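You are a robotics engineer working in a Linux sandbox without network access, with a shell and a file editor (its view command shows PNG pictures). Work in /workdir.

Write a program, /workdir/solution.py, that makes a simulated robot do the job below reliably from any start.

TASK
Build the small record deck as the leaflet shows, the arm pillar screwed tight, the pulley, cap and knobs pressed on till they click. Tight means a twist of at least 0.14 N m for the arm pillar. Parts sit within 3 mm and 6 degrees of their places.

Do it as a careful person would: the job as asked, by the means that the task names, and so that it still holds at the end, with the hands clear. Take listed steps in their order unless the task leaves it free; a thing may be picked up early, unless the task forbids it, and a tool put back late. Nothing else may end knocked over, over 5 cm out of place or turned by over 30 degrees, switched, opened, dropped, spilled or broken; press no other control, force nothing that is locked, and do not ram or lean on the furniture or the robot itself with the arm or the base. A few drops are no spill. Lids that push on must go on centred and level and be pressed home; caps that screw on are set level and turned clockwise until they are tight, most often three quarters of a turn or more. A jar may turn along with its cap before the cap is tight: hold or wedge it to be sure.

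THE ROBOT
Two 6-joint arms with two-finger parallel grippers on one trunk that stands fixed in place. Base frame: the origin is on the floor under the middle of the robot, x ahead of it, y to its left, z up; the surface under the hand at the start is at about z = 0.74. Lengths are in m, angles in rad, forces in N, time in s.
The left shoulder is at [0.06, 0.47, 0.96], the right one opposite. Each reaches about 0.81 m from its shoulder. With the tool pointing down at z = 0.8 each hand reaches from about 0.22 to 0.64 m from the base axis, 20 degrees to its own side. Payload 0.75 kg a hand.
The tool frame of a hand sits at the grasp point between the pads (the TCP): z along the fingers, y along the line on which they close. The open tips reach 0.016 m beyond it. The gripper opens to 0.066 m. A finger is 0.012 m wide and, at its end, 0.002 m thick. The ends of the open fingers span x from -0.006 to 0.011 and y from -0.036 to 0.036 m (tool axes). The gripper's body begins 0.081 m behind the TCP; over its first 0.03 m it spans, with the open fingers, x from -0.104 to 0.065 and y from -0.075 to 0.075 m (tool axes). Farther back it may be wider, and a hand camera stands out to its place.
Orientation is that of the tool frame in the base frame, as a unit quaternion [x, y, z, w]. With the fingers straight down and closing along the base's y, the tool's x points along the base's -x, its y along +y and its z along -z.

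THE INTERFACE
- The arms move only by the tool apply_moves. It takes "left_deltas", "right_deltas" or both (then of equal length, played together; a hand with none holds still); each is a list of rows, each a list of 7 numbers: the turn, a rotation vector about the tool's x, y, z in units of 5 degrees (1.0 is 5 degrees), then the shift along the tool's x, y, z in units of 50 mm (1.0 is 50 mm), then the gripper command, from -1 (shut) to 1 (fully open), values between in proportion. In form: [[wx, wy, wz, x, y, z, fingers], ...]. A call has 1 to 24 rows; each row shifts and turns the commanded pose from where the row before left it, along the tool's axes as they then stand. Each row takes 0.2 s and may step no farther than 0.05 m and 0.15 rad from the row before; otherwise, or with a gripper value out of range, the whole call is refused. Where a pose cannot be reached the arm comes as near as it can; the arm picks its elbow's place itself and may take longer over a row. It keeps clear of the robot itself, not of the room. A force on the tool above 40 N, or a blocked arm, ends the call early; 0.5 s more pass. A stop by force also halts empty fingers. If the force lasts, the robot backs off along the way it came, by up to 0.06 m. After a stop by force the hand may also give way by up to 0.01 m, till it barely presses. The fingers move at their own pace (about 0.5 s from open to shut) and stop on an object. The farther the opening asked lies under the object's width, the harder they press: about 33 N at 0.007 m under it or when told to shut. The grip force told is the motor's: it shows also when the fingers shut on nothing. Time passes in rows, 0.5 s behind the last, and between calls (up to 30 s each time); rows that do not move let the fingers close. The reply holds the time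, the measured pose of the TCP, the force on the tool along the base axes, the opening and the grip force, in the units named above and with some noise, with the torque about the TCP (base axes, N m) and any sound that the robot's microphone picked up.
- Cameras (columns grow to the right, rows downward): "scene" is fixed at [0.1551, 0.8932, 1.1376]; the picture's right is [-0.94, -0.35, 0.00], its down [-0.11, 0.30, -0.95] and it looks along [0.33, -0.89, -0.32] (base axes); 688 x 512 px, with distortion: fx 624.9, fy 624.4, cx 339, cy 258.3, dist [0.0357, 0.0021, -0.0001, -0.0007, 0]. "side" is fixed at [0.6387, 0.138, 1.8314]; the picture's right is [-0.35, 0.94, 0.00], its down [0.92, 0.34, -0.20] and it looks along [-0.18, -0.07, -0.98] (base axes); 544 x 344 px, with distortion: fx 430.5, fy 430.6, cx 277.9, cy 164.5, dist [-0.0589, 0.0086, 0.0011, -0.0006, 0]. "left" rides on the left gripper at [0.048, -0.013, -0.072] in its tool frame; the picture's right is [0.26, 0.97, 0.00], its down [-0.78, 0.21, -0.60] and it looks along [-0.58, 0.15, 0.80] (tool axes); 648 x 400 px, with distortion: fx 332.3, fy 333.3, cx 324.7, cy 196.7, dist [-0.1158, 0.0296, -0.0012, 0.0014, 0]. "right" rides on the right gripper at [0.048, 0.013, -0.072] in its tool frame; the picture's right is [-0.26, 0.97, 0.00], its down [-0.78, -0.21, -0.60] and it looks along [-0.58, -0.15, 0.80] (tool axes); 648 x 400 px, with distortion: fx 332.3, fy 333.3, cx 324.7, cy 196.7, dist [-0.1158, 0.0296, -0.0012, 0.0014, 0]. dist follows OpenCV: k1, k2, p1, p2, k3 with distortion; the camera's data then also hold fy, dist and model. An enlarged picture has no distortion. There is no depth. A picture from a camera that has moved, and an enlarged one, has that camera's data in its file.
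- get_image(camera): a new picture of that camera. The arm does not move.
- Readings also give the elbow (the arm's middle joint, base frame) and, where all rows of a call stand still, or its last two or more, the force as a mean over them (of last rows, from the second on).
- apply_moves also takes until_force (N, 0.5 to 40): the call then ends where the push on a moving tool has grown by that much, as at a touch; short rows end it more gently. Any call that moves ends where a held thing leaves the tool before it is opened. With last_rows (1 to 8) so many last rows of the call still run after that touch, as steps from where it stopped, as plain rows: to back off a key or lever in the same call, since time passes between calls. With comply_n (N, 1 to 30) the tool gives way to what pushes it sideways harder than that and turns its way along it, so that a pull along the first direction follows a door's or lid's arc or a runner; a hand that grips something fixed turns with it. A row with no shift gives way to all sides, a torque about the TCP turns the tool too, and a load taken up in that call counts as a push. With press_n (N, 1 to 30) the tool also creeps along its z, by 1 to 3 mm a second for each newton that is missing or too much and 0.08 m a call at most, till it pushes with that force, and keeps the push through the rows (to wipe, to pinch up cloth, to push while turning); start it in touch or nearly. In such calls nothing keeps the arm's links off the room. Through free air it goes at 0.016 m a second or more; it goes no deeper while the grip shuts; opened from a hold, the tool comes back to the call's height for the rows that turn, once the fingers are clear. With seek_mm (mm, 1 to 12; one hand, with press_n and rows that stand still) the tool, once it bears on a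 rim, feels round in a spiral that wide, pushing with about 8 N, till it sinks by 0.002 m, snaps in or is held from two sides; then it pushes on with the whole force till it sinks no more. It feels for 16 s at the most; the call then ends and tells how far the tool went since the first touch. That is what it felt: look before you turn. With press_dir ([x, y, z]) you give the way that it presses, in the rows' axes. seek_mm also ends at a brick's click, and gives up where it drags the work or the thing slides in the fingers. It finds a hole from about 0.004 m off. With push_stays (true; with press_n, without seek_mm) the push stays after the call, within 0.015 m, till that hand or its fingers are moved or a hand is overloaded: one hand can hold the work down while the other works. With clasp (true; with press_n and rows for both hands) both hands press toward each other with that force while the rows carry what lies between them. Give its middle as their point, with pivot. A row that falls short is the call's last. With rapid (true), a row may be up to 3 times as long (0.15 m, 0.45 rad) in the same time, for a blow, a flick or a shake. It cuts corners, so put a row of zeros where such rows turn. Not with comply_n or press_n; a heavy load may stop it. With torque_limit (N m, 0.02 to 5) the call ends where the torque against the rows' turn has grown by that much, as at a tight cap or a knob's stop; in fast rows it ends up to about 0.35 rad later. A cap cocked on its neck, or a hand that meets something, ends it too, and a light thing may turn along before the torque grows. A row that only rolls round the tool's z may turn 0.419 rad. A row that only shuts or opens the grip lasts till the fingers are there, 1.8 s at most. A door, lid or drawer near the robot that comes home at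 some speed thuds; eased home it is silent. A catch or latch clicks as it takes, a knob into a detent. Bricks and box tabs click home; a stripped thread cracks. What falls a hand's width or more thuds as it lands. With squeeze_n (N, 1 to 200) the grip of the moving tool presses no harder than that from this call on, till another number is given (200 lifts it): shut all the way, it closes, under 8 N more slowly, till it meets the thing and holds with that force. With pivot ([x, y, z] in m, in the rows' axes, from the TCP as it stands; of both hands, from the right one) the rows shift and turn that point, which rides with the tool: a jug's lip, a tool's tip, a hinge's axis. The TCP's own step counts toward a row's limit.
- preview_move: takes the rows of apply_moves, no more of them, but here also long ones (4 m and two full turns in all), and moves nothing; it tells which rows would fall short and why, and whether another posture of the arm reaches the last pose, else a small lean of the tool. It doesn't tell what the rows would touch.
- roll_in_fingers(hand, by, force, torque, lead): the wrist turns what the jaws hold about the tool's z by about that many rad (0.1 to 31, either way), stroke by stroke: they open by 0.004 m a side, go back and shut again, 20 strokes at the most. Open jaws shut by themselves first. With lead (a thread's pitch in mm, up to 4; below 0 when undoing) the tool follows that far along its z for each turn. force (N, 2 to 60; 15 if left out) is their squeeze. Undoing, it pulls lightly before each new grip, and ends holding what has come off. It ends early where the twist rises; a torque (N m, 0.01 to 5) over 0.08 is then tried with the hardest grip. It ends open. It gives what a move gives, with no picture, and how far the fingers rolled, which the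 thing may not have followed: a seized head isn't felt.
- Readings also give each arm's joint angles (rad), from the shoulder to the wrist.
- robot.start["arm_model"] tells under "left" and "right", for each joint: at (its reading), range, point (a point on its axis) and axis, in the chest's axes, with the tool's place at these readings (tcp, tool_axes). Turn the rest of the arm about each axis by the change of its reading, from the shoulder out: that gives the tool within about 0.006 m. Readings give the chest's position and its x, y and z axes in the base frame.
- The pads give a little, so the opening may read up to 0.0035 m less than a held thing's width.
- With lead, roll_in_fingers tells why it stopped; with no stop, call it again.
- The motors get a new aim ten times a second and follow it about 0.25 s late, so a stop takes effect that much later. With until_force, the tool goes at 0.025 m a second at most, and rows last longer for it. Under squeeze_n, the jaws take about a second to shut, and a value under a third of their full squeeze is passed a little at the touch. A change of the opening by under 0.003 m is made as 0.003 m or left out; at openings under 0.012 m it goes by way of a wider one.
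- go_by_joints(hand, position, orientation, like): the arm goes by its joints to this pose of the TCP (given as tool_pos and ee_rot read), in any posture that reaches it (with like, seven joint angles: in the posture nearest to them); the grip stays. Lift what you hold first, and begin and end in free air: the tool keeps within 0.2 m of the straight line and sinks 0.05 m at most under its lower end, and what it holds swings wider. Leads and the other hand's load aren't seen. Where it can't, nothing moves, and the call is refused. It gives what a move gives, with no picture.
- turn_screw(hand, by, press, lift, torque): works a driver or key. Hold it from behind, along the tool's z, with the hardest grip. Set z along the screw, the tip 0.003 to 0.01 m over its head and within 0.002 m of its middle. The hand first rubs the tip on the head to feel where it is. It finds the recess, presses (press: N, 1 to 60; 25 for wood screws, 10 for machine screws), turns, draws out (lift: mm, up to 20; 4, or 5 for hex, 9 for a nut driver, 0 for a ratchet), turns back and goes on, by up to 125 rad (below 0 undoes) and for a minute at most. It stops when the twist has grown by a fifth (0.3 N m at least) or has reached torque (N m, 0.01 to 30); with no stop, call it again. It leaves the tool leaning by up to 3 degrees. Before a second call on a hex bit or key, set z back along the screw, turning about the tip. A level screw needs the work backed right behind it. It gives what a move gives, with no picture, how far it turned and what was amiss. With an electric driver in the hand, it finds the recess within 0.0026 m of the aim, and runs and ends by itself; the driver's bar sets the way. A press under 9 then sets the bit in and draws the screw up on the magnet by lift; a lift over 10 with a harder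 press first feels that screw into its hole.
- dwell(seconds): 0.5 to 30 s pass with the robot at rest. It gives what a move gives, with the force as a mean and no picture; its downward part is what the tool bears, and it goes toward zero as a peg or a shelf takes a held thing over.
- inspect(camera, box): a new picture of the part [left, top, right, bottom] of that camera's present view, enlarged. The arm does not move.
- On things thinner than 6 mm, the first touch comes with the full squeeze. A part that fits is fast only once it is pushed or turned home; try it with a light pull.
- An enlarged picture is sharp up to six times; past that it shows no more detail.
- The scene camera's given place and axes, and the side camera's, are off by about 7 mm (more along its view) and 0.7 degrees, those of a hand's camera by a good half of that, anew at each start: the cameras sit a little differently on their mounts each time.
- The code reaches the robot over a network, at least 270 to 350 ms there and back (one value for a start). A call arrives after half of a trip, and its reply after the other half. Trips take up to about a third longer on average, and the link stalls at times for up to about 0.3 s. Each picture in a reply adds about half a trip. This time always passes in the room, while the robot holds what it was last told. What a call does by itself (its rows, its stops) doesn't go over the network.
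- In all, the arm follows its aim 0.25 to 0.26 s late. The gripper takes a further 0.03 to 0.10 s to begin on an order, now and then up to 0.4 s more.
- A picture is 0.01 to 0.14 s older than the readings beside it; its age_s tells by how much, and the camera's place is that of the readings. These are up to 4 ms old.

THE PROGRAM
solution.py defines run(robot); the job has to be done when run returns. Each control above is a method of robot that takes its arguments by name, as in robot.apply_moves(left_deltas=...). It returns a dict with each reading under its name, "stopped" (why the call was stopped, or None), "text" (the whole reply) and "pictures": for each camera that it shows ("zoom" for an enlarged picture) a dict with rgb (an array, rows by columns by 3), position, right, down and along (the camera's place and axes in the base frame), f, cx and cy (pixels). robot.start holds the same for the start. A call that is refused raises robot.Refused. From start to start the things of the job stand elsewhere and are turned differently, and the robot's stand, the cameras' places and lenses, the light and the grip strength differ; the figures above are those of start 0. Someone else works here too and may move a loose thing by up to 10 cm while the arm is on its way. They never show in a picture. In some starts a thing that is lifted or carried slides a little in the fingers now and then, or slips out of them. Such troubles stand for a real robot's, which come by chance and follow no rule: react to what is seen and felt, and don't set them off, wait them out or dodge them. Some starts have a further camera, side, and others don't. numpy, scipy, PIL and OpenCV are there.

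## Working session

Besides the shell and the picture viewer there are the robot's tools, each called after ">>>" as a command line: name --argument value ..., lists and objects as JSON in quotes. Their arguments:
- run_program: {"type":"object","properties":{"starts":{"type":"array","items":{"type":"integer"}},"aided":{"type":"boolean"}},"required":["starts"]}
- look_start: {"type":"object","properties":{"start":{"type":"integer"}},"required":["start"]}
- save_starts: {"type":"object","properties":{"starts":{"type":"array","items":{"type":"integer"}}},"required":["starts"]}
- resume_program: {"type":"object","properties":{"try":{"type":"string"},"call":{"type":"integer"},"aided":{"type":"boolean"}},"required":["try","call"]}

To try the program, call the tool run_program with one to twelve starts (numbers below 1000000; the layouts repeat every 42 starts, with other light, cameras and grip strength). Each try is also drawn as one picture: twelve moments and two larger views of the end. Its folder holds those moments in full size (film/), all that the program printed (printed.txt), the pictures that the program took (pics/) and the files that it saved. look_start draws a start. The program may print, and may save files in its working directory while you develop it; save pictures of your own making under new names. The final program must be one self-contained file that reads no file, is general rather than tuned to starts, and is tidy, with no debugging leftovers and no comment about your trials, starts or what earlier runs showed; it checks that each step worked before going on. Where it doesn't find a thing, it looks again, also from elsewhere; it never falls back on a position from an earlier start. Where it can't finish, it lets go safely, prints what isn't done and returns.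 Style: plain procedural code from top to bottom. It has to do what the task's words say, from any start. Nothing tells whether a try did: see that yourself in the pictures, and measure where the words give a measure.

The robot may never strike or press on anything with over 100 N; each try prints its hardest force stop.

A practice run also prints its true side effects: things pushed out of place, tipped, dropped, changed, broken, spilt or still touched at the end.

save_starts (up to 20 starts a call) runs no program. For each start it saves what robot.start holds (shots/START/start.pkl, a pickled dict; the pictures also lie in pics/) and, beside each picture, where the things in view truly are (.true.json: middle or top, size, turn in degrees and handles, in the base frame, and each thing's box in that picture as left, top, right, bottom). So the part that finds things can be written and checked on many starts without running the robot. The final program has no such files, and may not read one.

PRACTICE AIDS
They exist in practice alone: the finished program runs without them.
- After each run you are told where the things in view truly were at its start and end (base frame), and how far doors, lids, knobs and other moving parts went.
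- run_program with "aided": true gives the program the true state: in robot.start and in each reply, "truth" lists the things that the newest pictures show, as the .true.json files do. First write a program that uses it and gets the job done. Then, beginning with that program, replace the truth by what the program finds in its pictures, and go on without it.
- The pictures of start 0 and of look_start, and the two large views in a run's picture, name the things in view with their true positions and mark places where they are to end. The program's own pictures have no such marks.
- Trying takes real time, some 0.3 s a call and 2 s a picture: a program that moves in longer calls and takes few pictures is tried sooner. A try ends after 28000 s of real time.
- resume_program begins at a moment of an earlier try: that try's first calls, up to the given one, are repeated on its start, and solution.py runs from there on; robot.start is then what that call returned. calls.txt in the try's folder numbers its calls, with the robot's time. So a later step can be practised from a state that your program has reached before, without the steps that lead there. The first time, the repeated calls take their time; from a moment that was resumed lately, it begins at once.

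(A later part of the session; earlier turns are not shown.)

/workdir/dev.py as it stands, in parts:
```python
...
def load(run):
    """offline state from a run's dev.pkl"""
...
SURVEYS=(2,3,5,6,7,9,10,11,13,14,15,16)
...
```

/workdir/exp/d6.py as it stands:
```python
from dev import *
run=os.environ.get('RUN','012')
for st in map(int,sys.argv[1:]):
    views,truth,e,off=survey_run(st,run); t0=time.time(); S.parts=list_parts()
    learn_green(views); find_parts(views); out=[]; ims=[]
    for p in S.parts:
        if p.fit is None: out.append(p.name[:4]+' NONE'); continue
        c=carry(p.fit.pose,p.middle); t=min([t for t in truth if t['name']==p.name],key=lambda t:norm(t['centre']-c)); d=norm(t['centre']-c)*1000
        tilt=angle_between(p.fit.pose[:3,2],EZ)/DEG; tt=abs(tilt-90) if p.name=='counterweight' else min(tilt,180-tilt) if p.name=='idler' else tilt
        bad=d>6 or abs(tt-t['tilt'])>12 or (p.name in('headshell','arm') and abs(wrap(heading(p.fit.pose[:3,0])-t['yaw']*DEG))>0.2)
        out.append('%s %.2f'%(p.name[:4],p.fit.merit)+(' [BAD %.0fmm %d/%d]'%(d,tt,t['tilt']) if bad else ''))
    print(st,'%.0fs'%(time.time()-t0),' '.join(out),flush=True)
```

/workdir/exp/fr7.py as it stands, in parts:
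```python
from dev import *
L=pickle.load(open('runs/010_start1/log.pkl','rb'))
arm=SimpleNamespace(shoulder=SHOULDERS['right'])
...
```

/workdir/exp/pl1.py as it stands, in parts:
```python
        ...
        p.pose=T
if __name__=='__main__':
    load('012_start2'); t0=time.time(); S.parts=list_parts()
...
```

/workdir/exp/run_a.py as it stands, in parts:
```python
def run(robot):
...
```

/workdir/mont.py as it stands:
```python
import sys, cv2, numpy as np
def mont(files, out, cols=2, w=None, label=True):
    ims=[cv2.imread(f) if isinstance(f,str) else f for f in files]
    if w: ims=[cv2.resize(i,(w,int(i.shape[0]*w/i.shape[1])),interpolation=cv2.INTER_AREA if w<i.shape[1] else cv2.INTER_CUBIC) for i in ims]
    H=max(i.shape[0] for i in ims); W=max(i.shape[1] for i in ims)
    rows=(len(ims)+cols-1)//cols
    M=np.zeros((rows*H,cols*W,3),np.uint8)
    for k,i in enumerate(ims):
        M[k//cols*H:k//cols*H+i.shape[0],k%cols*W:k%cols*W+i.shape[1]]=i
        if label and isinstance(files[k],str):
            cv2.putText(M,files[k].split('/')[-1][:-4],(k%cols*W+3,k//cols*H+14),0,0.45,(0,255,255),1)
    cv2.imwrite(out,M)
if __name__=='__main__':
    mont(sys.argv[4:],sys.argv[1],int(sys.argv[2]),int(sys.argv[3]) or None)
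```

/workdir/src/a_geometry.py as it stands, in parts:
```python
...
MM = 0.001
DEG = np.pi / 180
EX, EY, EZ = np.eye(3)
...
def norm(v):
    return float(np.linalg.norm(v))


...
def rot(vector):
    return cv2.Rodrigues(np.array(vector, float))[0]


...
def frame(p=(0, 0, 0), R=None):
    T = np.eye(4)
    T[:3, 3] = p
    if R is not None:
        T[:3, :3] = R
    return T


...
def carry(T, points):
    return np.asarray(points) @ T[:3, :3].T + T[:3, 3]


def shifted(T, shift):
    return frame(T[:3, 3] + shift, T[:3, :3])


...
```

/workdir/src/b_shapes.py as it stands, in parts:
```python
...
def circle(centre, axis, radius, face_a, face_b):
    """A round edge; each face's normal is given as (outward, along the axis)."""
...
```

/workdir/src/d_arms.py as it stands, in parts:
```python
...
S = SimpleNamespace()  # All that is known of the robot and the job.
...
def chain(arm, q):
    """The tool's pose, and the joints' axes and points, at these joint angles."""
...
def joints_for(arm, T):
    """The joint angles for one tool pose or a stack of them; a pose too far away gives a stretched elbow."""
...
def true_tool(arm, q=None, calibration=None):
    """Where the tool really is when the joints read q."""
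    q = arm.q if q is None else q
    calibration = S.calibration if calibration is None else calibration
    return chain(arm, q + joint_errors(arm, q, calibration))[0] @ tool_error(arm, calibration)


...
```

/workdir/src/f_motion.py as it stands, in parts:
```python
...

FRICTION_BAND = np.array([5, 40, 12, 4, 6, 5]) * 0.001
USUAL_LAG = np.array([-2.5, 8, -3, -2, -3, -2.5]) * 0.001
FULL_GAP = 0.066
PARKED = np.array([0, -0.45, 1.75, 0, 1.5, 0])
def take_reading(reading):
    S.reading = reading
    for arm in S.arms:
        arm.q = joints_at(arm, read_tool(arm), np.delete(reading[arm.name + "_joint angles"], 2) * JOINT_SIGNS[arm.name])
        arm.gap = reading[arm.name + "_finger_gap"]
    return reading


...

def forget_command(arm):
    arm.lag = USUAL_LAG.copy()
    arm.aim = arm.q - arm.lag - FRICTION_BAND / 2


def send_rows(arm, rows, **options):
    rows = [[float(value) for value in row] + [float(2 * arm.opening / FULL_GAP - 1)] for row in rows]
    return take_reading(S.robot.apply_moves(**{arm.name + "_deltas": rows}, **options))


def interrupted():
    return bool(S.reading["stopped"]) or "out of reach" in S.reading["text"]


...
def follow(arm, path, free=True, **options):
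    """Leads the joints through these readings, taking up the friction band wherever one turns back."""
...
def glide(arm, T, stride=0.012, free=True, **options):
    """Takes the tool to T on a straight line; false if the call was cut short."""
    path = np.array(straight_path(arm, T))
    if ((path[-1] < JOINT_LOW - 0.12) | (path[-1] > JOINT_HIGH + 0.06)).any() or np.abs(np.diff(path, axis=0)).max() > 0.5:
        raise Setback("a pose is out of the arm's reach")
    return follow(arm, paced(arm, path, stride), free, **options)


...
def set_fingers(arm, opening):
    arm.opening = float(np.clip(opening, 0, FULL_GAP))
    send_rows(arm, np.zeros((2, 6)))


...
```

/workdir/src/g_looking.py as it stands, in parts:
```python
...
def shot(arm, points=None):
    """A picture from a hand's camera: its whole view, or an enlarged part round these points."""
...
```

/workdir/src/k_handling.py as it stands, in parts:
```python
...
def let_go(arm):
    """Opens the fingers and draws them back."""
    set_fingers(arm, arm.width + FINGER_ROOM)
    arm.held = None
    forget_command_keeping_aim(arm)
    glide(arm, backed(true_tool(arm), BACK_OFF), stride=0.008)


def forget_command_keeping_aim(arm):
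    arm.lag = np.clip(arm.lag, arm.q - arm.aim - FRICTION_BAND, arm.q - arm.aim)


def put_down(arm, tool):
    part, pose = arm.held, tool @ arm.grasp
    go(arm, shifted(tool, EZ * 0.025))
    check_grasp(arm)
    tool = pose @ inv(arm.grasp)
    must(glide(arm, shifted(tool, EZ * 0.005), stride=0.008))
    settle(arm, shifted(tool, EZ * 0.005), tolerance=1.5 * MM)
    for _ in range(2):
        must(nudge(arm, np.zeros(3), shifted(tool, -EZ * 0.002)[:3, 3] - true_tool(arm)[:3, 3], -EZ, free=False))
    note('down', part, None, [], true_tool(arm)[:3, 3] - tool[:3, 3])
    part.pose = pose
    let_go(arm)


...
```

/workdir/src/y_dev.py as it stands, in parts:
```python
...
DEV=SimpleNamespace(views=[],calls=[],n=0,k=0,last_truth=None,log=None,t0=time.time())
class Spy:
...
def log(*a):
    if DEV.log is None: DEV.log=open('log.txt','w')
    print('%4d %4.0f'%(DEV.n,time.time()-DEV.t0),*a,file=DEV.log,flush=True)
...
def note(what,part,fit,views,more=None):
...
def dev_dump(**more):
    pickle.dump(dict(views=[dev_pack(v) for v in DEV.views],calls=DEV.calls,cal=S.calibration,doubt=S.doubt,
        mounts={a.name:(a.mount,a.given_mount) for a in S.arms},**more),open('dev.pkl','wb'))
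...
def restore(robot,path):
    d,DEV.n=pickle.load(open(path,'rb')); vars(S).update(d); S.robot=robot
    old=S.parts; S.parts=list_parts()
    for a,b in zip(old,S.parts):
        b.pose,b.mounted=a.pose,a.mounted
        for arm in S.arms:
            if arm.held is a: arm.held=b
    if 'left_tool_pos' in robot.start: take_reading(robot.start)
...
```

```bash
cd /workdir; cat runs/013_start2/log.txt; ls runs/013_start2 runs/013_start2/n; tail -3 runs/013_start2/calls.txt | cut -c1-200; python3 mont.py tmp/a.png 3 640 runs/013_start2/n/*.jpg
```

```text
  73  155 survey 35
  73  199 pulley 0.61 [297.64  29.9  759.5 ]
  73  199 idler 0.72 [298.75 265.58 753.6 ]
  73  199 spindle 0.58 [418.91  94.61 785.48]
  73  199 platter 0.71 [450.25 250.16 767.85]
  73  199 rest 0.53 [ 391.11 -469.16  777.72]
  73  199 pillar 0.58 [ 442.42 -472.24  765.16]
  73  199 arm 0.50 [ 471.8  -325.05  771.88]
  73  199 cap 0.74 [ 490.72 -395.71  758.91]
  73  199 headshell 0.59 [ 449.91 -367.09  762.51]
  73  199 counterweight 0.63 [ 511.15 -469.49  763.9 ]
  73  199 weight 0.79 [ 589.62 -342.32  760.43]
  73  199 knob 0.63 [ 335.34 -459.31  759.29]
  73  199 knob 0.61 [ 605.96 -445.39  754.84]
  74  217 CHECKPOINT found 74
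  79  228 #1 examine pulley merit 0.67 edge 0.71 n 331 at [296.47  29.13 759.79] axis [ 0.02 -0.02  1.  ] 
  83  238 #2 measure pulley merit 0.66 edge 0.72 n 189 moved [-0.51 -0.33 -1.29 -1.06 -1.52 -0.01] 
  90  247 #3 closed pulley  0.0129
  92  252 #4 measure pulley merit 0.68 edge 0.83 n 191 moved [ 0.03  0.17 -0.22 -0.16  0.22 -0.01] 
  94  257 #5 measure pulley merit 0.51 edge 0.80 n 189 moved [-0.13 -0.06  0.18  0.05 -0.   -0.03] 
  99  265 #6 measure pulley merit 0.54 edge 0.83 n 189 moved [ 0.11  0.08 -0.06  0.02 -0.04  0.02] 
 106  275 CHECKPOINT lined 106
 107  277 #7 slide pulley  [9.   9.99 0.44 0.14 9.99]
 108  280 #8 slide pulley  [5.5  8.84 1.04 0.95 8.84]
 109  283 #9 slide pulley  [2.   2.3  0.29 0.24 2.3 ]
 110  287 #10 slide pulley  [-2.    2.11  0.41  0.37  2.11]
 110  287 CHECKPOINT slid 110
 111  289 #11 after pulley  
 112  299 t: 270.7
left_tool_pos: [0.3294, 0.4698, 1.1538]
left_ee_rot: [0.001, 0.983, 0.002, 0.183]
left_ft_force: [1.0, 0.8, 1.5]
left_mean force: [1.34, 0.36, 0.34]
left_moment: [0.01, 0.02, -0.02]
left_finger_gap: 0.0659
left_grip_force: 0.1
left_joint angles: [0.005, -0.492, 0.0, 1.766, -0.007, 1.499, 0.002]
left_elbow: [-0.029, 0.47, 1.2521]
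right_tool_pos: [0.4225, -0.0956, 0.8019]
right_ee_rot: [-0.43, 0.903, -0.015, -0.008]
right_ft_force: [-4.4, -3.8, 25.4]
right_mean force: [-3.28, -2.49, 18.46]
right_moment: [-0.35, 0.25, -0.04]
right_finger_gap: 0.0122
right_grip_force: 26.4
right_joint angles: [0.81, 0.791, 0.0, 1.22, -0.024, 1.161, -0.07]
right_elbow: [0.2359, -0.285, 1.1291]
right joints allow a turn about the tool's z of: [3.142, -2.967]
chest position: [-0.0004, 0.0002, 0.9601]
chest axes: [[1.0, 0.0, 0.0005], [0.0, 1.0, 0.0001], [-0.0005, -0.0001, 1.0]]
 112  299 -4.652988968281256
 115  309 #12 after pulley  
runs/013_start2:
calls.txt
ck_found.pkl
ck_lined.pkl
ck_slid.pkl
dev.pkl
film
film.png
log.txt
n
pics
printed.txt
solution.py

runs/013_start2/n:
001.pkl
001_examine_pulley0.jpg
001_examine_pulley1.jpg
002.pkl
002_measure_pulley0.jpg
004.pkl
004_measure_pulley0.jpg
005.pkl
005_measure_pulley0.jpg
006.pkl
006_measure_pulley0.jpg
011.pkl
011_after_pulley0.jpg
012.pkl
012_after_pulley0.jpg
113 272.1 s apply_moves
114 274.8 s apply_moves
115 275.1 s get_image
```

View /workdir/tmp/a.png

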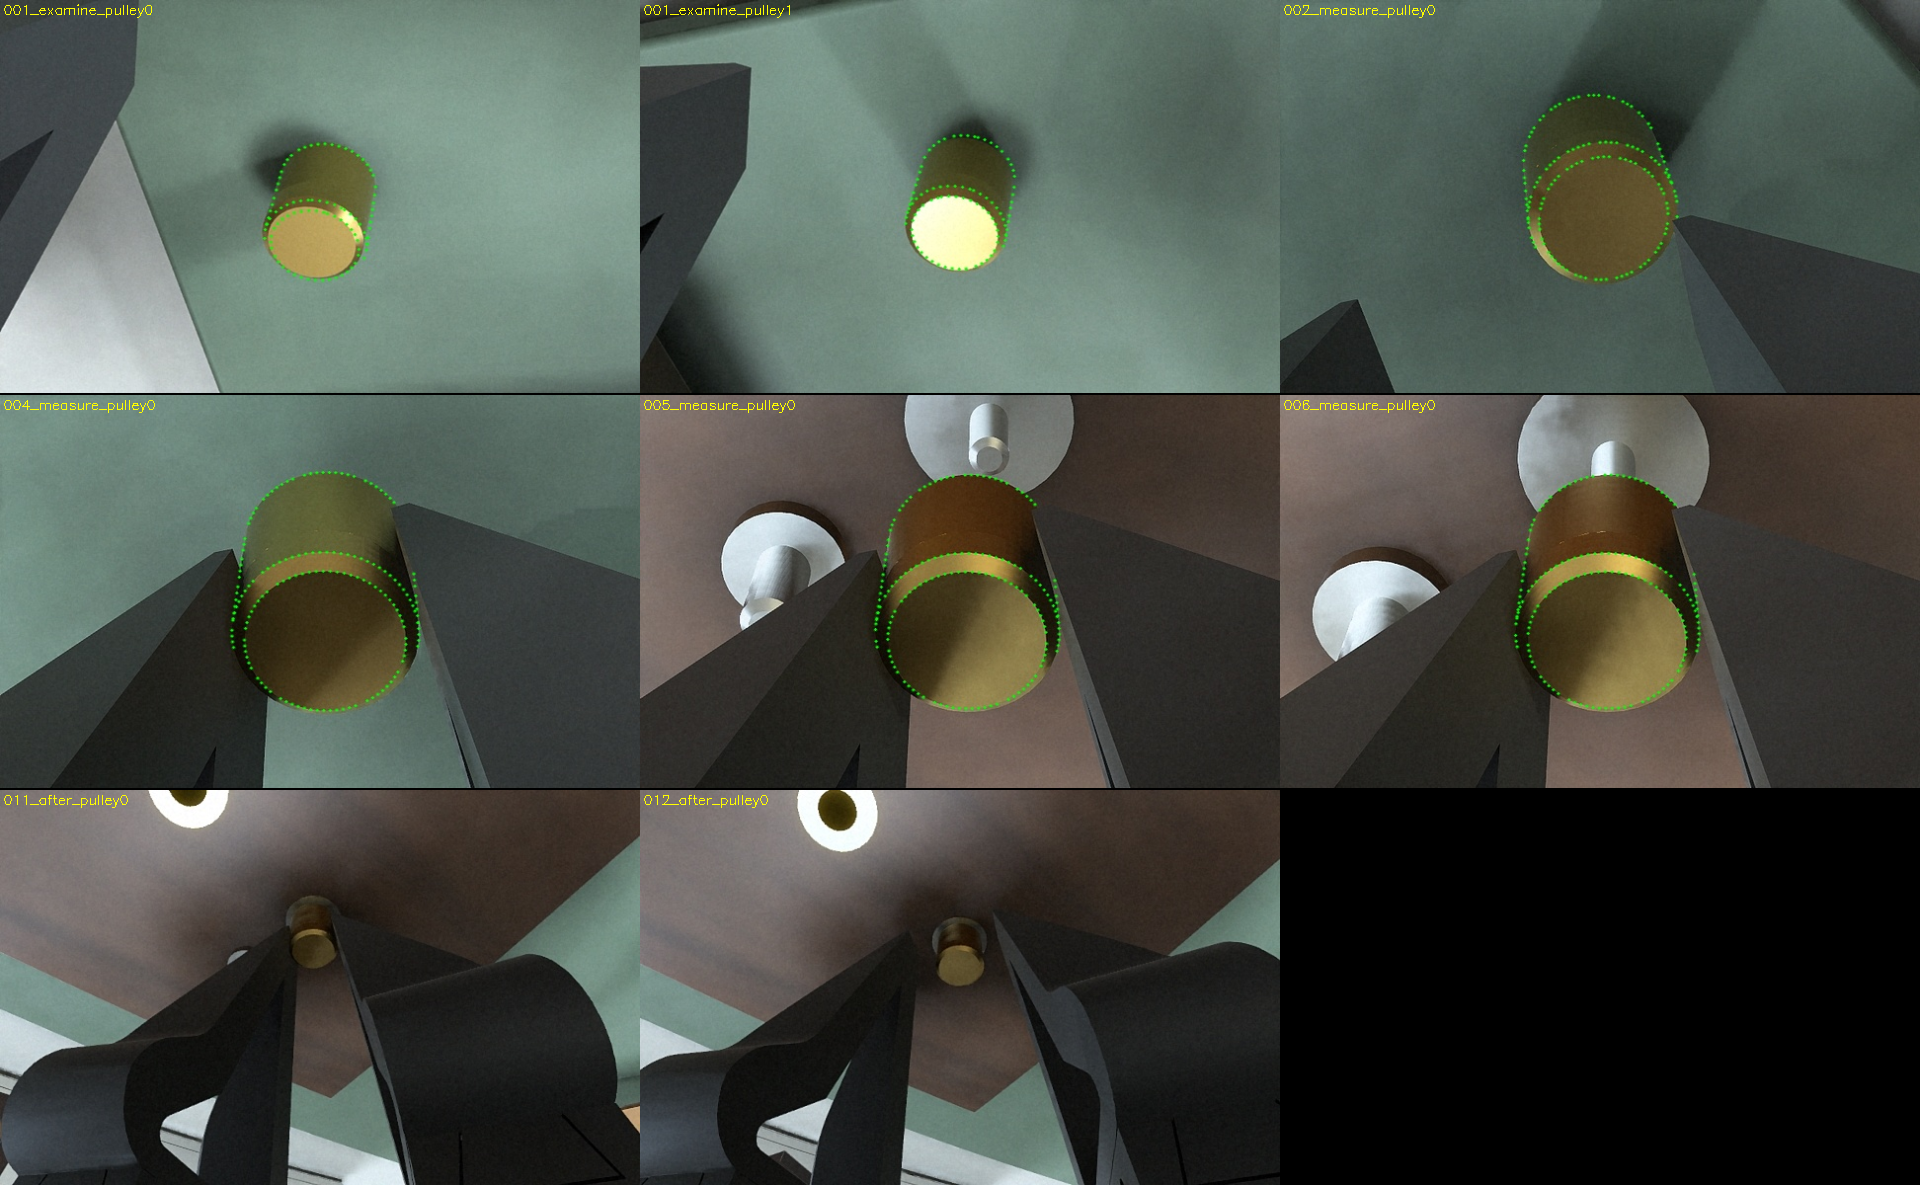

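```bash
cd /workdir; cat > exp/calls.py <<'EOF'
import pickle,sys,numpy as np
np.set_printoptions(precision=1,suppress=True,linewidth=200)
d=pickle.load(open('/workdir/runs/%s/dev.pkl'%sys.argv[1],'rb')); n0=d.get('n0',0)
a,b=int(sys.argv[2]),int(sys.argv[3])
for i,(name,k,r) in enumerate(d['calls'],n0+1):
    if not a<=i<=b: continue
    side='left' if 'left_deltas' in k or k.get('hand')=='left' else 'right'
    rows=np.array(k.get(side+'_deltas',np.zeros((0,7)))); opts={x:y for x,y in k.items() if 'deltas' not in x}
    if side+'_tool_pos' not in r: print(i,name); continue
    extra=[l for l in r['text'].split('\n') if l and not l.startswith(('left','right','t:','chest'))]
    print(i,name[:5],side[0],'t%.1f'%r['t'],len(rows),rows[:,3:6].sum(0)*50,'pos',np.array(r[side+'_tool_pos'])*1000,'F',np.array(r[side+'_ft_force']),'Mz',r[side+'_moment'][2],'gap %.1f'%(r[side+'_finger_gap']*1000),r[side+'_grip_force'],{x:(np.round(y,2) if isinstance(y,list) else y) for x,y in opts.items()} or '',r['stopped'] or '',' | '.join(extra)[:250])
EOF
./py exp/calls.py 013_start2 80 115
```

```text
80 apply l t223.3 23 [ -31.   431.6 -371.7] pos [ 332.6  469.5 1153.3] F [4.9 0.  2.9] Mz 0.06 gap 65.9 0.1   
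81 apply r t229.0 24 [-187.5  489.7  416. ] pos [308.   12.  798.2] F [-4.2 -8.4  1.8] Mz 0.01 gap 25.9 0.0   
82 apply r t230.1 1 [-0.   0.9  0.8] pos [307.5  12.2 797.2] F [-4.4 -8.7  1.6] Mz 0.03 gap 25.9 0.1   
83 inspect
84 apply r t232.9 6 [ 1.5  8.1 17.9] pos [300.4  16.5 780.7] F [-1.2 -4.6  1.9] Mz 0.0 gap 25.9 0.1   
85 apply r t234.2 2 [-3.2 -0.1 -5.7] pos [301.7  19.2 783.9] F [ -4.7 -10.2   1.4] Mz -0.04 gap 25.9 0.1   
86 apply r t235.5 2 [-0.  -0.2 -3.1] pos [301.5  18.9 785. ] F [-3.4 -8.1  1. ] Mz -0.01 gap 25.9 0.2   
87 apply r t236.7 2 [ 1.5 -0.4  0.5] pos [301.5  18.9 785. ] F [0.3 1.9 1.3] Mz 0.01 gap 25.9 0.1   
88 apply r t237.9 2 [ 0.6 -0.3 -0.1] pos [300.7  17.7 783.5] F [2.3 5.2 0.9] Mz 0.01 gap 25.9 0.0   
89 apply r t239.9 6 [ 1.5  1.3 21.3] pos [301.5  17.8 770.1] F [1.5 2.8 1.5] Mz -0.02 gap 25.9 0.1   
90 apply r t241.4 2 [0. 0. 0.] pos [301.3  17.8 769.8] F [-0.4 -0.9  6.8] Mz 0.04 gap 12.9 26.1   
91 apply r t243.6 7 [ -7.7  -1.  -43.2] pos [300.8  16.5 782.5] F [-0.6 -0.6 -3.8] Mz 0.01 gap 12.9 26.2   
92 inspect
93 apply r t248.0 14 [  34.6 -170.   -25.3] pos [420.6 -99.5 839.6] F [-3.2 -2.9 -0.4] Mz -0.02 gap 12.9 25.7   
94 inspect
95 get_image
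96 apply r t251.3 7 [-3.2  4.  17. ] pos [421.1 -95.6 825.3] F [1.5 1.2 2. ] Mz 0.02 gap 12.9 25.8   
97 apply r t252.6 2 [ 1.2 -2.4  1.9] pos [420.9 -95.8 823. ] F [1.8 2.4 1.4] Mz -0.03 gap 12.9 26.0   
98 apply r t253.8 2 [-1.2 -1.1 -3.1] pos [421.6 -97.1 822.4] F [-5.1 -3.7  0.1] Mz -0.01 gap 12.9 25.9   
99 inspect
100 get_image
101 apply r t256.2 2 [2.4 2.8 3.4] pos [419.9 -99.  819.2] F [3.7 2.6 1.1] Mz 0.03 gap 12.9 26.3   
102 apply r t257.5 2 [-0.2  0.3  2.2] pos [420.2 -98.8 818.4] F [2.6 2.1 1.6] Mz 0.02 gap 12.9 26.2   
103 apply r t258.7 2 [0.1 0.4 1.3] pos [419.9 -98.7 817.6] F [ 0.1 -0.2  1.4] Mz 0.01 gap 12.9 26.6   
104 apply r t259.9 2 [-2.3 -0.1 -2.1] pos [419.4 -98.5 817. ] F [-5.9 -6.8  0. ] Mz 0.03 gap 12.9 26.0   
105 apply r t261.2 2 [-0.9 -0.4 -2.1] pos [420.5 -97.2 819.9] F [-6.4 -6.4  0.3] Mz 0.02 gap 12.9 26.1   
106 apply r t262.4 2 [ 1.9 -2.2  0.4] pos [420.9 -97.4 819.9] F [0.  1.1 1.3] Mz 0.02 gap 12.9 26.2   
107 apply r t263.6 2 [1.1 0.2 6.1] pos [420.9 -97.7 816.7] F [1.6 1.8 1.6] Mz 0.02 gap 12.9 25.4   
108 apply r t264.9 2 [0.2 0.4 5.5] pos [421.4 -97.  815.5] F [-0.2  0.4  9.5] Mz -0.04 gap 12.9 25.7   
109 apply r t266.1 2 [-0.2  0.2  4. ] pos [420.7 -97.6 809. ] F [1.4 1.5 4.1] Mz 0.01 gap 12.9 25.9   
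110 apply r t267.4 2 [-0.2  0.2  3.6] pos [420.8 -97.5 808.8] F [-1.5 -1.3  8.9] Mz -0.01 gap 12.9 25.8   
111 get_image
112 apply r t270.7 10 [0. 0. 0.] pos [422.5 -95.6 801.9] F [-4.4 -3.8 25.4] Mz -0.04 gap 12.2 26.4 {'press_n': 20, 'press_dir': array([0., 0., 1.])}  
113 apply r t272.1 2 [0. 0. 0.] pos [420.8 -93.2 801. ] F [-1.8 -0.4 23.6] Mz -0.1 gap 25.5 0.2   
114 apply r t274.8 9 [ -1.9  -1.5 -46.4] pos [ 417.  -102.2  806.2] F [ 0.9  0.3 -2.7] Mz -0.04 gap 26.3 0.1   
115 get_image
```

```bash
cd /workdir; cat > exp/j1.py <<'EOF'
from dev import *
np.set_printoptions(precision=1,suppress=True,linewidth=220)
def replay(run):
    d,_=load(run); start=pickle.load(open('/workdir/shots/%s/start.pkl'%run.split('start')[1],'rb')); take_reading(start)
    cmd={a.name:chain(a,a.q-USUAL_LAG-FRICTION_BAND/2)[0] for a in S.arms}; out=[]
    for i,(name,k,r) in enumerate(d['calls'],1):
        if name!='apply_moves': continue
        a=S.arms['right_deltas' in k]
        for row in np.array(k[a.name+'_deltas']): cmd[a.name]=cmd[a.name]@frame(row[3:6]*0.05,rot(row[:3]*5*DEG))
        take_reading(r); tool,axes,pts=chain(a,a.q); J=np.c_[np.cross(axes,tool[:3,3]-pts),axes]
        out.append((i,a.name,a.q,joints_for(a,cmd[a.name]),J@np.r_[r[a.name+'_ft_force'],r[a.name+'_moment']],r['t']))
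    return out
if __name__=='__main__':
    out=replay(sys.argv[1]); last={}
    for i,n,q,aim,tau,t in out:
        if int(sys.argv[2])<=i<=int(sys.argv[3]) and n in last: print(i,n[0],'daim',(aim-last[n][1])*1000,'dq',(q-last[n][0])*1000,'strain',(q-aim)*1000,'tau',tau.round(2).tolist())
        last[n]=(q,aim)
    import itertools
    ims=[]
    for n in('left','right'):
        X=np.array([np.r_[(q-aim)*1000,tau] for i,m,q,aim,tau,t in out if m==n and i<112])
        for j in range(6):
            im=np.full((300,300,3),255,np.uint8); x=X[:,j]-np.median(X[:,j]); sx=130/np.abs(x).max(); sy=130/np.abs(X[:,6+j]).max()
            for a,b in zip(x,X[:,6+j]): cv2.circle(im,(int(150+a*sx),int(150-b*sy)),2,(255,0,0),-1)
            cv2.putText(im,'j%d +-%.1fmrad +-%.2fNm'%(j,130/sx,130/sy),(2,15),0,.5,(0,0,0)); ims.append(im)
    mont(ims,'tmp/a.png',6,300)
EOF
./py exp/j1.py 013_start2 82 111
```

```text
82 r daim [ 1.7  2.1 -1.1  0.  -0.3  0.1] dq [ 0.9  2.8 -1.9  0.4  0.7 -1. ] strain [-3.9 24.2  5.1  9.1  9.5 -6.4] tau [-0.0, 0.85, 2.62, -0.05, 2.09, -0.03]
84 r daim [ 35.2  20.   24.3 -58.1 -44.8  42.1] dq [ 34.   23.3  12.2 -53.1 -42.2  37.3] strain [ -5.1  27.5  -7.   14.1  12.2 -11.3] tau [-0.52, -0.0, 1.13, -0.11, 1.15, -0.01]
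85 r daim [ -0.4   5.5 -30.9   0.3  25.3  -1.4] dq [  0.1   5.5 -22.5  -0.1  14.9  -0.1] strain [ -4.6  27.5   1.3  13.8   1.8 -10. ] tau [-0.21, 1.03, 2.88, 0.02, 2.08, 0.04]
86 r daim [-0.2 -4.2 -2.6  0.1  6.9 -0.5] dq [ 0.   0.4 -4.5  0.3  8.3 -0.1] strain [-4.4 32.1 -0.5 14.   3.3 -9.6] tau [-0.3, 0.81, 2.22, -0.06, 1.58, 0.01]
87 r daim [-0.5 -5.9 13.  -0.1 -7.2 -0.2] dq [ 0.2  0.1 -0.2 -0.7  0.3  0.2] strain [ -3.7  38.1 -13.8  13.4  10.7  -9.2] tau [0.32, -1.02, -0.9, 0.12, -0.34, -0.01]
88 r daim [-0.4 -2.7  4.8 -0.  -2.1 -0.3] dq [ 0.2 -0.   5.6  0.4 -1.3  0.1] strain [ -3.1  40.8 -13.   13.8  11.5  -8.8] tau [0.14, -1.3, -1.78, 0.06, -0.93, -0.02]
89 r daim [  2.7  24.9  26.9  -4.8 -51.8   7. ] dq [  1.4  10.4  26.7  -8.1 -53.4   6.2] strain [ -4.4  26.4 -13.2  10.5  10.   -9.7] tau [-0.08, -1.22, -1.21, -0.08, -0.42, 0.02]
90 r daim [0. 0. 0. 0. 0. 0.] dq [ 0.5  0.4  0.3 -0.6 -0.4  0.4] strain [ -3.9  26.8 -12.9   9.9   9.6  -9.3] tau [0.02, -3.46, -1.44, 0.0, 0.32, -0.04]
91 r daim [  0.  -69.4 -17.1   0.   40.5  -0. ] dq [  0.2 -18.4  -8.4  -0.8  37.2  -0.2] strain [-3.7 77.7 -4.2  9.1  6.3 -9.5] tau [0.16, 2.0, 1.06, 0.13, -0.09, -0.01]
93 r daim [-315.  -144.4  170.7    5.7   15.9 -171.7] dq [-312.5 -194.9  172.5    2.3    9.8 -165.6] strain [-1.2 27.2 -2.5  5.7  0.2 -3.3] tau [0.12, 0.63, 1.31, 0.08, 0.76, 0.02]
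96 r daim [  6.3  31.1   3.    1.7 -35.   -2.5] dq [  3.5  26.6   0.7   2.2 -33.9  -4.7] strain [-4.  22.7 -4.7  6.2  1.3 -5.6] tau [-0.11, -1.1, -0.94, -0.11, -0.17, -0.02]
97 r daim [-4.8 -1.5  9.3 -0.2 -8.  -4.5] dq [-0.   2.3  3.9 -0.  -6.1  0.1] strain [  0.8  26.5 -10.2   6.4   3.1  -1.1] tau [0.16, -0.94, -1.11, 0.04, -0.38, 0.03]
98 r daim [ -1.7   0.8 -12.4   0.1  11.5  -2.1] dq [-2.8  0.6  1.1  0.2  0.  -3.4] strain [-0.2 26.2  3.4  6.5 -8.4 -2.3] tau [0.55, 0.62, 1.73, 0.21, 1.05, 0.02]
101 r daim [  4.8  -5.1  21.8  -0.1 -16.5   5.4] dq [-0.1 -0.2 12.2 -0.1 -6.3 -0.4] strain [-5.2 31.1 -6.2  6.5  1.8 -8.1] tau [-0.41, -1.01, -1.51, -0.23, -0.69, -0.03]
102 r daim [ 0.6  3.4  1.5 -0.  -4.9  0.7] dq [-0.4  0.3  2.3  0.6 -5.6  0.2] strain [-6.1 28.  -5.4  7.1  1.1 -8.6] tau [-0.19, -1.12, -1.3, -0.11, -0.47, -0.02]
103 r daim [ 0.8  1.5  2.  -0.  -3.5  0.9] dq [ 0.3  0.8  1.3  0.7 -2.   0. ] strain [-6.6 27.2 -6.1  7.9  2.6 -9.4] tau [-0.1, -0.56, -0.2, -0.09, 0.18, -0.01]
104 r daim [  0.3   5.6 -18.1   0.2  12.5  -0.2] dq [ 0.9  2.1 -1.8  0.2  2.1 -0. ] strain [-5.9 23.8 10.2  7.9 -7.7 -9.3] tau [-0.22, 1.13, 2.7, -0.07, 1.64, -0.03]
105 r daim [-0.4  0.6 -8.6  0.1  8.  -0.7] dq [  0.2   1.6 -13.6   0.1  11.9  -0.1] strain [-5.3 24.8  5.2  7.9 -3.8 -8.6] tau [0.1, 0.9, 2.55, 0.05, 1.6, -0.01]
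106 r daim [-4.4 -5.8 11.8 -0.2 -6.2 -4.1] dq [-0.7  0.2 -0.4 -0.3 -0.2 -0.3] strain [-1.6 30.8 -7.   7.8  2.2 -4.8] tau [0.42, -0.69, -0.5, 0.13, -0.05, -0.02]
107 r daim [ -0.2   4.   14.2  -0.2 -18.2   0.4] dq [ -0.5   0.8   9.9   0.  -15.    0.3] strain [ -1.9  27.6 -11.3   8.1   5.4  -4.9] tau [0.07, -1.0, -1.01, -0.03, -0.29, -0.02]
108 r daim [  0.3   6.8   7.   -0.2 -13.7   0.8] dq [ -0.1   0.1   3.9   0.7 -10.5  -0.1] strain [ -2.3  20.9 -14.4   9.    8.6  -5.8] tau [0.18, -4.73, -2.37, 0.07, 0.27, 0.03]
109 r daim [ 0.2  6.2  2.6 -0.1 -8.8  0.5] dq [ 0.4 11.7  1.4 -0.6 -6.3  0.4] strain [ -2.1  26.4 -15.6   8.5  11.1  -5.9] tau [0.03, -2.26, -1.58, -0.06, -0.2, -0.01]
110 r daim [ 0.1  5.7  2.2 -0.1 -8.   0.4] dq [-0.2  0.1  0.5  0.5 -1.6 -0.2] strain [ -2.4  20.8 -17.4   9.1  17.5  -6.4] tau [0.08, -4.09, -1.49, -0.02, 0.7, 0.01]
```

View /workdir/tmp/a.png

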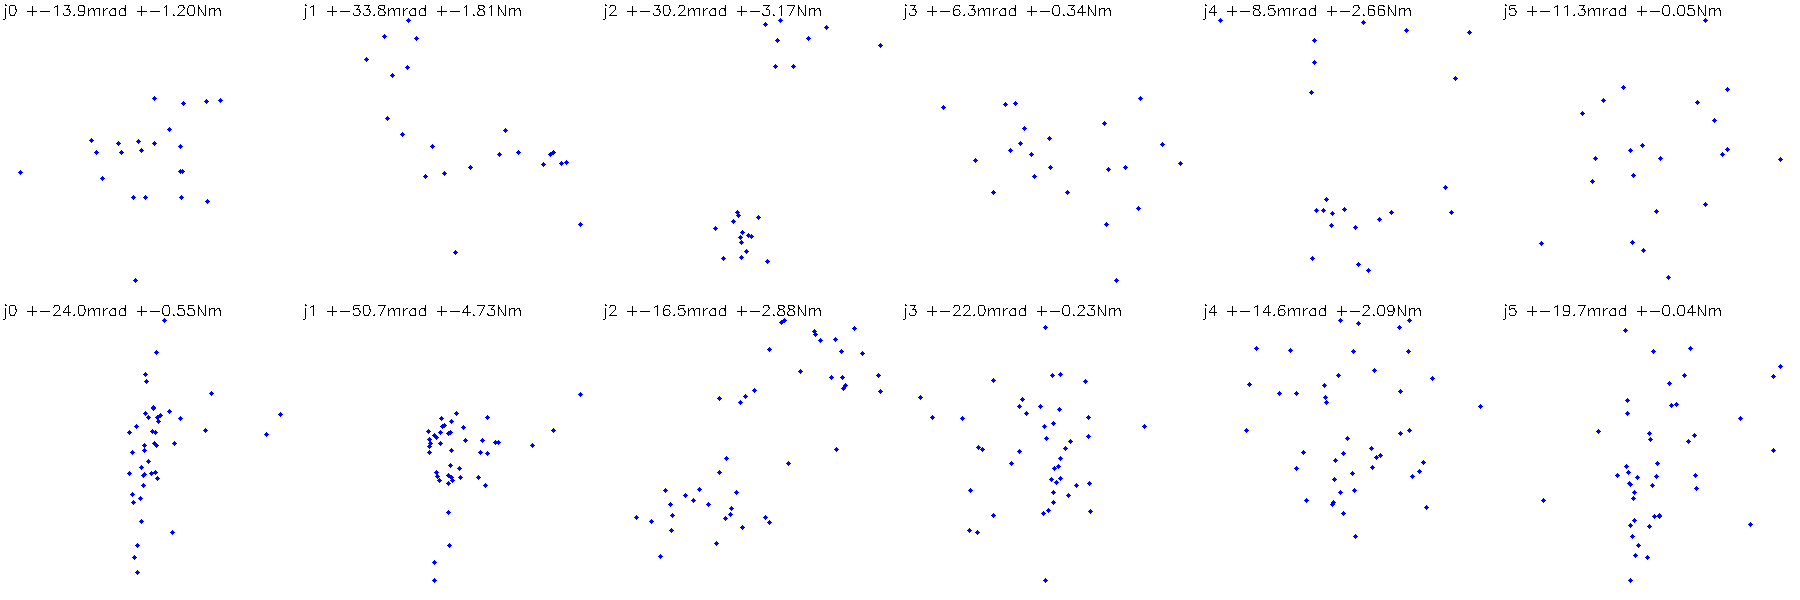

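```bash
cd /workdir; cat > exp/j2.py <<'EOF'
from dev import *
exec(open('exp/j1.py').read().split("if __name__")[0].split('\n',1)[1])
print(os.listdir('runs/011_start1'),os.listdir('runs/010_start1'))
data={r:replay(r) for r in ['013_start2']+['012_start%d'%s for s in SURVEYS]}
for r,out in data.items():
    for a in S.arms:
        o=[x for x in out if x[1]==a.name and x[0]<107]; up=[[] for j in range(6)]; dn=[[] for j in range(6)]
        for p,x in zip(o,o[1:]):
            for j in range(6):
                d=x[2][j]-p[2][j]
                if j!=1 and abs(d)>0.05: (up if d>0 else dn)[j].append((x[2]-x[3])[j]*1000)
        print(r,a.name[0],np.array([np.median(dn[j])-np.median(up[j]) if up[j] and dn[j] else 0 for j in range(6)]),np.array([np.std(up[j]) if up[j] else 0 for j in range(6)]))
EOF
./py exp/j2.py
```

```text
['film', 'calls.txt', 'solution.py', 'printed.txt', 'pics', 'film.png'] ['film', 'calls.txt', 'solution.py', 'printed.txt', 'pics', 'log.pkl', 'film.png']
013_start2 l [5.3 0.  9.1 4.3 1.4 7.1] [4.3 0.  2.8 3.  1.4 3.1]
013_start2 r [ 7.9  0.  11.9 10.5  6.3  5.7] [2.4 0.  3.  6.6 3.5 7.4]
012_start2 l [ 8.9  0.  10.9  2.2  3.2  9.8] [2.4 0.  6.2 2.3 4.5 2.8]
012_start2 r [ 7.4  0.  14.7  2.2  8.   7.3] [ 2.   0.   2.4  5.9  4.1 10.1]
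012_start3 l [ 7.4  0.  11.3  3.9  6.4  7.1] [3.8 0.  1.3 2.8 4.3 5. ]
012_start3 r [ 7.   0.  17.5  1.3  7.4 15.4] [1.2 0.  2.  2.7 3.8 3.7]
012_start5 l [ 5.2  0.  11.2  4.9  6.   7. ] [4.4 0.  3.9 4.7 5.4 2.2]
012_start5 r [ 8.9  0.  15.  -1.1 10.   7.1] [1.9 0.  3.5 3.1 3.4 5.3]
012_start6 l [ 7.8  0.  12.1  7.8 10.9  9.9] [4.9 0.  6.  4.2 4.8 4.1]
012_start6 r [ 9.3  0.  12.7  4.5  6.7  7.4] [1.9 0.  3.  4.2 4.  6.7]
012_start7 l [ 5.   0.  13.9  7.3  5.7  9.2] [6.3 0.  3.1 5.8 3.7 3.2]
012_start7 r [ 5.6  0.  12.7  5.   9.   7.5] [1.8 0.  5.5 3.9 1.8 3.6]
012_start9 l [ 5.8  0.  17.9  4.1  9.4  8. ] [8.5 0.  3.6 4.9 5.3 4.5]
012_start9 r [ 7.1  0.  15.8 -1.6  3.4 12.5] [2.6 0.  3.9 4.6 2.3 5.6]
012_start10 l [ 9.1  0.  14.   2.5  6.5  7.6] [7.  0.  4.1 4.5 3.5 2.6]
012_start10 r [ 7.4  0.  16.3  0.8 11.7  6.2] [1.1 0.  3.9 2.4 5.1 3.1]
012_start11 l [ 4.2  0.  10.1  5.5 -0.5  5.1] [4.7 0.  4.1 3.8 6.7 3.5]
012_start11 r [3.3 0.  6.7 6.7 4.5 5.9] [1.4 0.  5.6 1.2 6.2 2.6]
012_start13 l [ 8.9  0.  16.4  7.6  4.9  7. ] [5.7 0.  4.4 5.4 9.4 5.2]
012_start13 r [ 8.5  0.  14.   0.9  1.8 10.8] [2.4 0.  1.8 3.6 2.4 4.3]
012_start14 l [6.8 0.  8.3 3.1 2.4 4.2] [6.7 0.  3.3 5.1 6.3 4.3]
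012_start14 r [ 9.5  0.  11.3  7.6  7.5  8.7] [1.6 0.  4.  3.5 3.7 9. ]
012_start15 l [ 7.1  0.   8.   4.4  5.4 11.5] [3.9 0.  4.5 5.2 5.6 3.6]
012_start15 r [7.1 0.  9.3 0.8 4.8 8.9] [1.6 0.  3.5 2.2 3.  5.4]
012_start16 l [9.4 0.  9.7 1.2 6.5 7.9] [3.2 0.  3.3 2.  5.3 4.9]
012_start16 r [4.4 0.  7.3 3.7 5.7 6.7] [0.5 0.  6.3 2.6 4.6 2.9]
```

```bash
cd /workdir; python3 - <<'EOF'
p='/workdir/src/f_motion.py'; s=open(p).read()
s=s.replace("FRICTION_BAND = np.array([5, 40, 12, 4, 6, 5]) * 0.001","FRICTION_BAND = np.array([6, 44, 14, 4, 7, 6]) * 0.001")
s=s.replace("FULL_GAP = 0.066","STIFFNESS = 1450  # Newtons that the tool presses with for each metre that its command lies beyond what it touches.\nFULL_GAP = 0.066")
a=s.index("def forget_command"); b=s.index("def send_rows")
s=s[:a]+'''def force_on(arm):
    return np.array(S.reading[arm.name + "_ft_force"])


def guess_command(arm):
    """Infers the command from the readings, after a call that has moved it by itself."""
    force = force_on(arm)
    push = -force * np.clip(1 - 5 / (norm(force) + 1e-9), 0, 1) / STIFFNESS
    turn = joints_for(arm, shifted(chain(arm, arm.q)[0], push)) - arm.q
    arm.aim = arm.q + turn - arm.lag - FRICTION_BAND * (1 - np.clip(turn / 0.003, -1, 1)) / 2


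'''+s[b:]
s=s.replace("forget_command(arm)","guess_command(arm)")
open(p,'w').write(s)
p='/workdir/src/k_handling.py'; s=open(p).read()
s=s.replace("    forget_command_keeping_aim(arm)\n","")
a=s.index("def forget_command_keeping_aim"); b=s.index("def put_down")
s=s[:a]+s[b:]
s+='''

def push(arm, shift):
    """Shifts the command, whether or not the tool can follow."""
    count = int(norm(shift) / 0.004) + 2
    aimed = chain(arm, arm.aim)[0]
    arm.aim = joints_for(arm, shifted(aimed, shift))
    send_rows(arm, [np.r_[0, 0, 0, shift @ aimed[:3, :3] / 0.05 / count]] * count)
    if interrupted():
        guess_command(arm)
'''
open(p,'w').write(s)
p='/workdir/src/y_dev.py'; s=open(p).read()
s=s.replace("calls=DEV.calls,cal","calls=DEV.calls,n0=DEV.n-len(DEV.calls),cal")
open(p,'w').write(s)
EOF
cat > exp/run_a.py <<'EOF'
def run(robot):
    robot=Spy(robot); restore(robot,'/workdir/runs/013_start2/ck_slid.pkl')
    try:
        arm=S.arms[1]; part=arm.held; T=true_tool(arm); pose=T@arm.grasp
        set_fingers(arm,arm.width+0.006); arm.held=None
        top=carry(pose,EZ*0.015); tip=np.array([3.7,0,16])*MM
        goal=shifted(T,top-carry(T,tip)); glide(arm,shifted(goal,EZ*0.008),stride=0.008); set_fingers(arm,0)
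        glide(arm,shifted(goal,EZ*0.001),stride=0.004); log('miss',(goal[:3,3]-true_tool(arm)[:3,3])*1000)
        for k in range(9):
            push(arm,-EZ*0.003); log(force_on(arm),(goal[:3,3]-true_tool(arm)[:3,3])*1000)
            if force_on(arm)[2]>33: break
        glide(arm,shifted(goal,EZ*0.02)); log('miss',(goal[:3,3]-true_tool(arm)[:3,3])*1000)
        set_fingers(arm,0.04)
        note('after',part,None,[shot(arm)])
    except Exception: log(traceback.format_exc())
    dev_dump(board=S.board)
EOF
./mk exp/run_a.py
```

```text
1855 solution.py
```

>>> resume_program --try "013_start2" --call 110 --aided true

```text
start 2: the program ran to its end; ended at 291 s after 16 calls; force stops 0; side effects: none; picture: runs/014_start2/film.png
truly, at the start (base frame, m): deck plinth middle [0.394, -0.169, 0.776], turned -89.0 degrees; idler wheel middle [0.298, 0.26, 0.753], turned -125.0 degrees; platter spindle middle [0.416, 0.086, 0.785], turned 61.0 degrees; deck platter middle [0.449, 0.242, 0.767], turned -102.0 degrees; record weight middle [0.581, -0.352, 0.758], turned -27.0 degrees; arm rest middle [0.38, -0.475, 0.776], turned -90.0 degrees; tone arm middle [0.463, -0.335, 0.77], turned -90.0 degrees; counterweight middle [0.5, -0.478, 0.762], turned 101.0 degrees; headshell middle [0.441, -0.375, 0.76], turned -21.0 degrees; motor pulley middle [0.294, 0.024, 0.757], turned -70.0 degrees; arm pillar middle [0.431, -0.48, 0.763], turned 81.0 degrees; pivot cap middle [0.481, -0.404, 0.757], turned 40.0 degrees; deck knob middle [0.596, -0.455, 0.752], turned 70.0 degrees; deck knob middle [0.324, -0.465, 0.758], turned -76.0 degrees; record deck parts board middle [0.425, -0.14, 0.756], turned -90.0 degrees; record deck leaflet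 middle [0.764, -0.088, 0.873], turned -88.0 degrees
truly, at the end (base frame, m): deck plinth middle [0.394, -0.169, 0.776], turned -89.0 degrees; idler wheel middle [0.298, 0.26, 0.753], turned -125.0 degrees; platter spindle middle [0.416, 0.086, 0.785], turned 61.0 degrees; deck platter middle [0.449, 0.242, 0.767], turned -102.0 degrees; record weight middle [0.581, -0.352, 0.758], turned -27.0 degrees; arm rest middle [0.38, -0.475, 0.776], turned -90.0 degrees; tone arm middle [0.463, -0.335, 0.77], turned -90.0 degrees; counterweight middle [0.5, -0.478, 0.762], turned 101.0 degrees; headshell middle [0.441, -0.375, 0.76], turned -21.0 degrees; motor pulley middle [0.415, -0.093, 0.795], turned -76.0 degrees; arm pillar middle [0.434, -0.48, 0.763], turned -7.0 degrees; pivot cap middle [0.481, -0.404, 0.757], turned 40.0 degrees; deck knob middle [0.596, -0.455, 0.752], turned 70.0 degrees; deck knob middle [0.324, -0.465, 0.758], turned -76.0 degrees; record deck parts board middle [0.425, -0.14, 0.756], turned -90.0 degrees; record deck leaflet middle [0.764, -0.088, 0.873], turned -88.0 degrees
```

```bash
cd /workdir; cat runs/014_start2/log.txt; ./py exp/calls.py 014_start2 110 130
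```

```text
 114  199 miss [ 0.21  1.36 -1.53]
 115  200 [0.9 1.  2.1] [0.19 1.15 1.17]
 116  203 [ 1.2  1.9 11.2] [-0.22  0.85  1.54]
 117  206 [-0.4 -0.9 15.3] [-0.32  0.75  1.63]
 118  210 [-2.8 -3.1 17.2] [-0.52  0.96  1.61]
 119  214 [-3.4 -3.1 22.9] [-0.63  0.96  1.59]
 120  217 [-4.5 -5.5 25.3] [-0.75  0.96  1.66]
 121  221 [-5.1 -6.4 27.3] [-0.86  0.85  1.65]
 122  225 [-7.3 -7.6 30. ] [-0.75  0.87  2.53]
 123  229 [ -7.9 -10.1  33.9] [-0.85  0.87  2.53]
 124  232 miss [  0.53  -0.51 -19.13]
 126  234 #1 after pulley  
111 apply r t270.0 2 [0. 0. 0.] pos [420.5 -97.9 804.1] F [1.  1.8 2.2] Mz -0.01 gap 20.0 0.1   
112 apply r t272.2 7 [ -7.6  -2.5 -50. ] pos [421.8 -97.  826.9] F [ 1.5  1.9 -2.9] Mz -0.01 gap 20.0 0.0   
113 apply r t273.7 2 [0. 0. 0.] pos [422.  -97.2 827.7] F [-0.3  0.1 -3.2] Mz 0.0 gap 0.0 20.2   
114 apply r t275.7 6 [ 8.8  2.4 32.8] pos [420.6 -99.1 821.1] F [0.9 1.6 2.1] Mz 0.0 gap 0.0 20.5   
115 apply r t276.9 2 [-0.1  0.1  3. ] pos [420.6 -98.9 818.4] F [0.9 1.  2.1] Mz 0.0 gap 0.0 20.1   
116 apply r t278.2 2 [-0.1  0.1  3. ] pos [421.  -98.6 818. ] F [ 1.2  1.9 11.2] Mz -0.02 gap 0.0 20.5   
117 apply r t279.5 2 [-0.1  0.1  3. ] pos [421.1 -98.5 817.9] F [-0.4 -0.9 15.3] Mz -0.01 gap 0.0 20.4   
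118 apply r t280.8 2 [-0.1  0.1  3. ] pos [421.3 -98.7 817.9] F [-2.8 -3.1 17.2] Mz -0.02 gap 0.0 20.1   
119 apply r t282.0 2 [-0.1  0.1  3. ] pos [421.4 -98.7 817.9] F [-3.4 -3.1 22.9] Mz -0.01 gap 0.0 19.5   
120 apply r t283.3 2 [-0.1  0.1  3. ] pos [421.5 -98.7 817.8] F [-4.5 -5.5 25.3] Mz 0.03 gap 0.0 20.3   
121 apply r t284.5 2 [-0.1  0.1  3. ] pos [421.6 -98.6 817.8] F [-5.1 -6.4 27.3] Mz -0.01 gap 0.0 19.8   
122 apply r t285.7 2 [-0.1  0.1  3. ] pos [421.5 -98.6 816.9] F [-7.3 -7.6 30. ] Mz 0.0 gap 0.0 20.2   heard: snap
123 apply r t286.9 2 [-0.1  0.1  3. ] pos [421.6 -98.6 816.9] F [ -7.9 -10.1  33.9] Mz 0.0 gap 0.0 20.0   
124 apply r t289.2 7 [ -8.1   0.2 -72.5] pos [420.4 -97.2 838.6] F [-0.4 -0.7 -2.6] Mz 0.02 gap 0.0 20.2   
125 apply r t290.6 2 [0. 0. 0.] pos [420.5 -95.6 841.4] F [-0.1 -0.5 -2.7] Mz -0.04 gap 40.0 0.0   
126 get_image
```

```bash
cd /workdir; for d in runs/012_*; do echo $d $(stat -c %y $d/dev.pkl | cut -c12-19) $(ls -tr --time-style=full-iso -l $d/pics | sed -n 2p | awk '{print $7}' | cut -c1-8) $(stat -c %y $d/solution.py | cut -c12-19) $(stat -c %y $d/film.png | cut -c12-19); done; nproc
```

```text
runs/012_start10 02:40:43 00:00:00 02:37:56 00:00:00
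runs/012_start11 02:41:13 00:00:00 02:38:31 00:00:00
runs/012_start13 02:40:48 00:00:00 02:38:11 00:00:00
runs/012_start14 02:40:40 00:00:00 02:37:56 00:00:00
runs/012_start15 02:40:49 00:00:00 02:38:13 00:00:00
runs/012_start16 02:40:24 00:00:00 02:37:56 00:00:00
runs/012_start2 02:41:15 00:00:00 02:38:29 00:00:00
runs/012_start3 02:40:49 00:00:00 02:38:12 00:00:00
runs/012_start5 02:40:47 00:00:00 02:38:10 00:00:00
runs/012_start6 02:41:09 00:00:00 02:38:29 00:00:00
runs/012_start7 02:41:13 00:00:00 02:38:31 00:00:00
runs/012_start9 02:40:26 00:00:00 02:37:54 00:00:00
2
```

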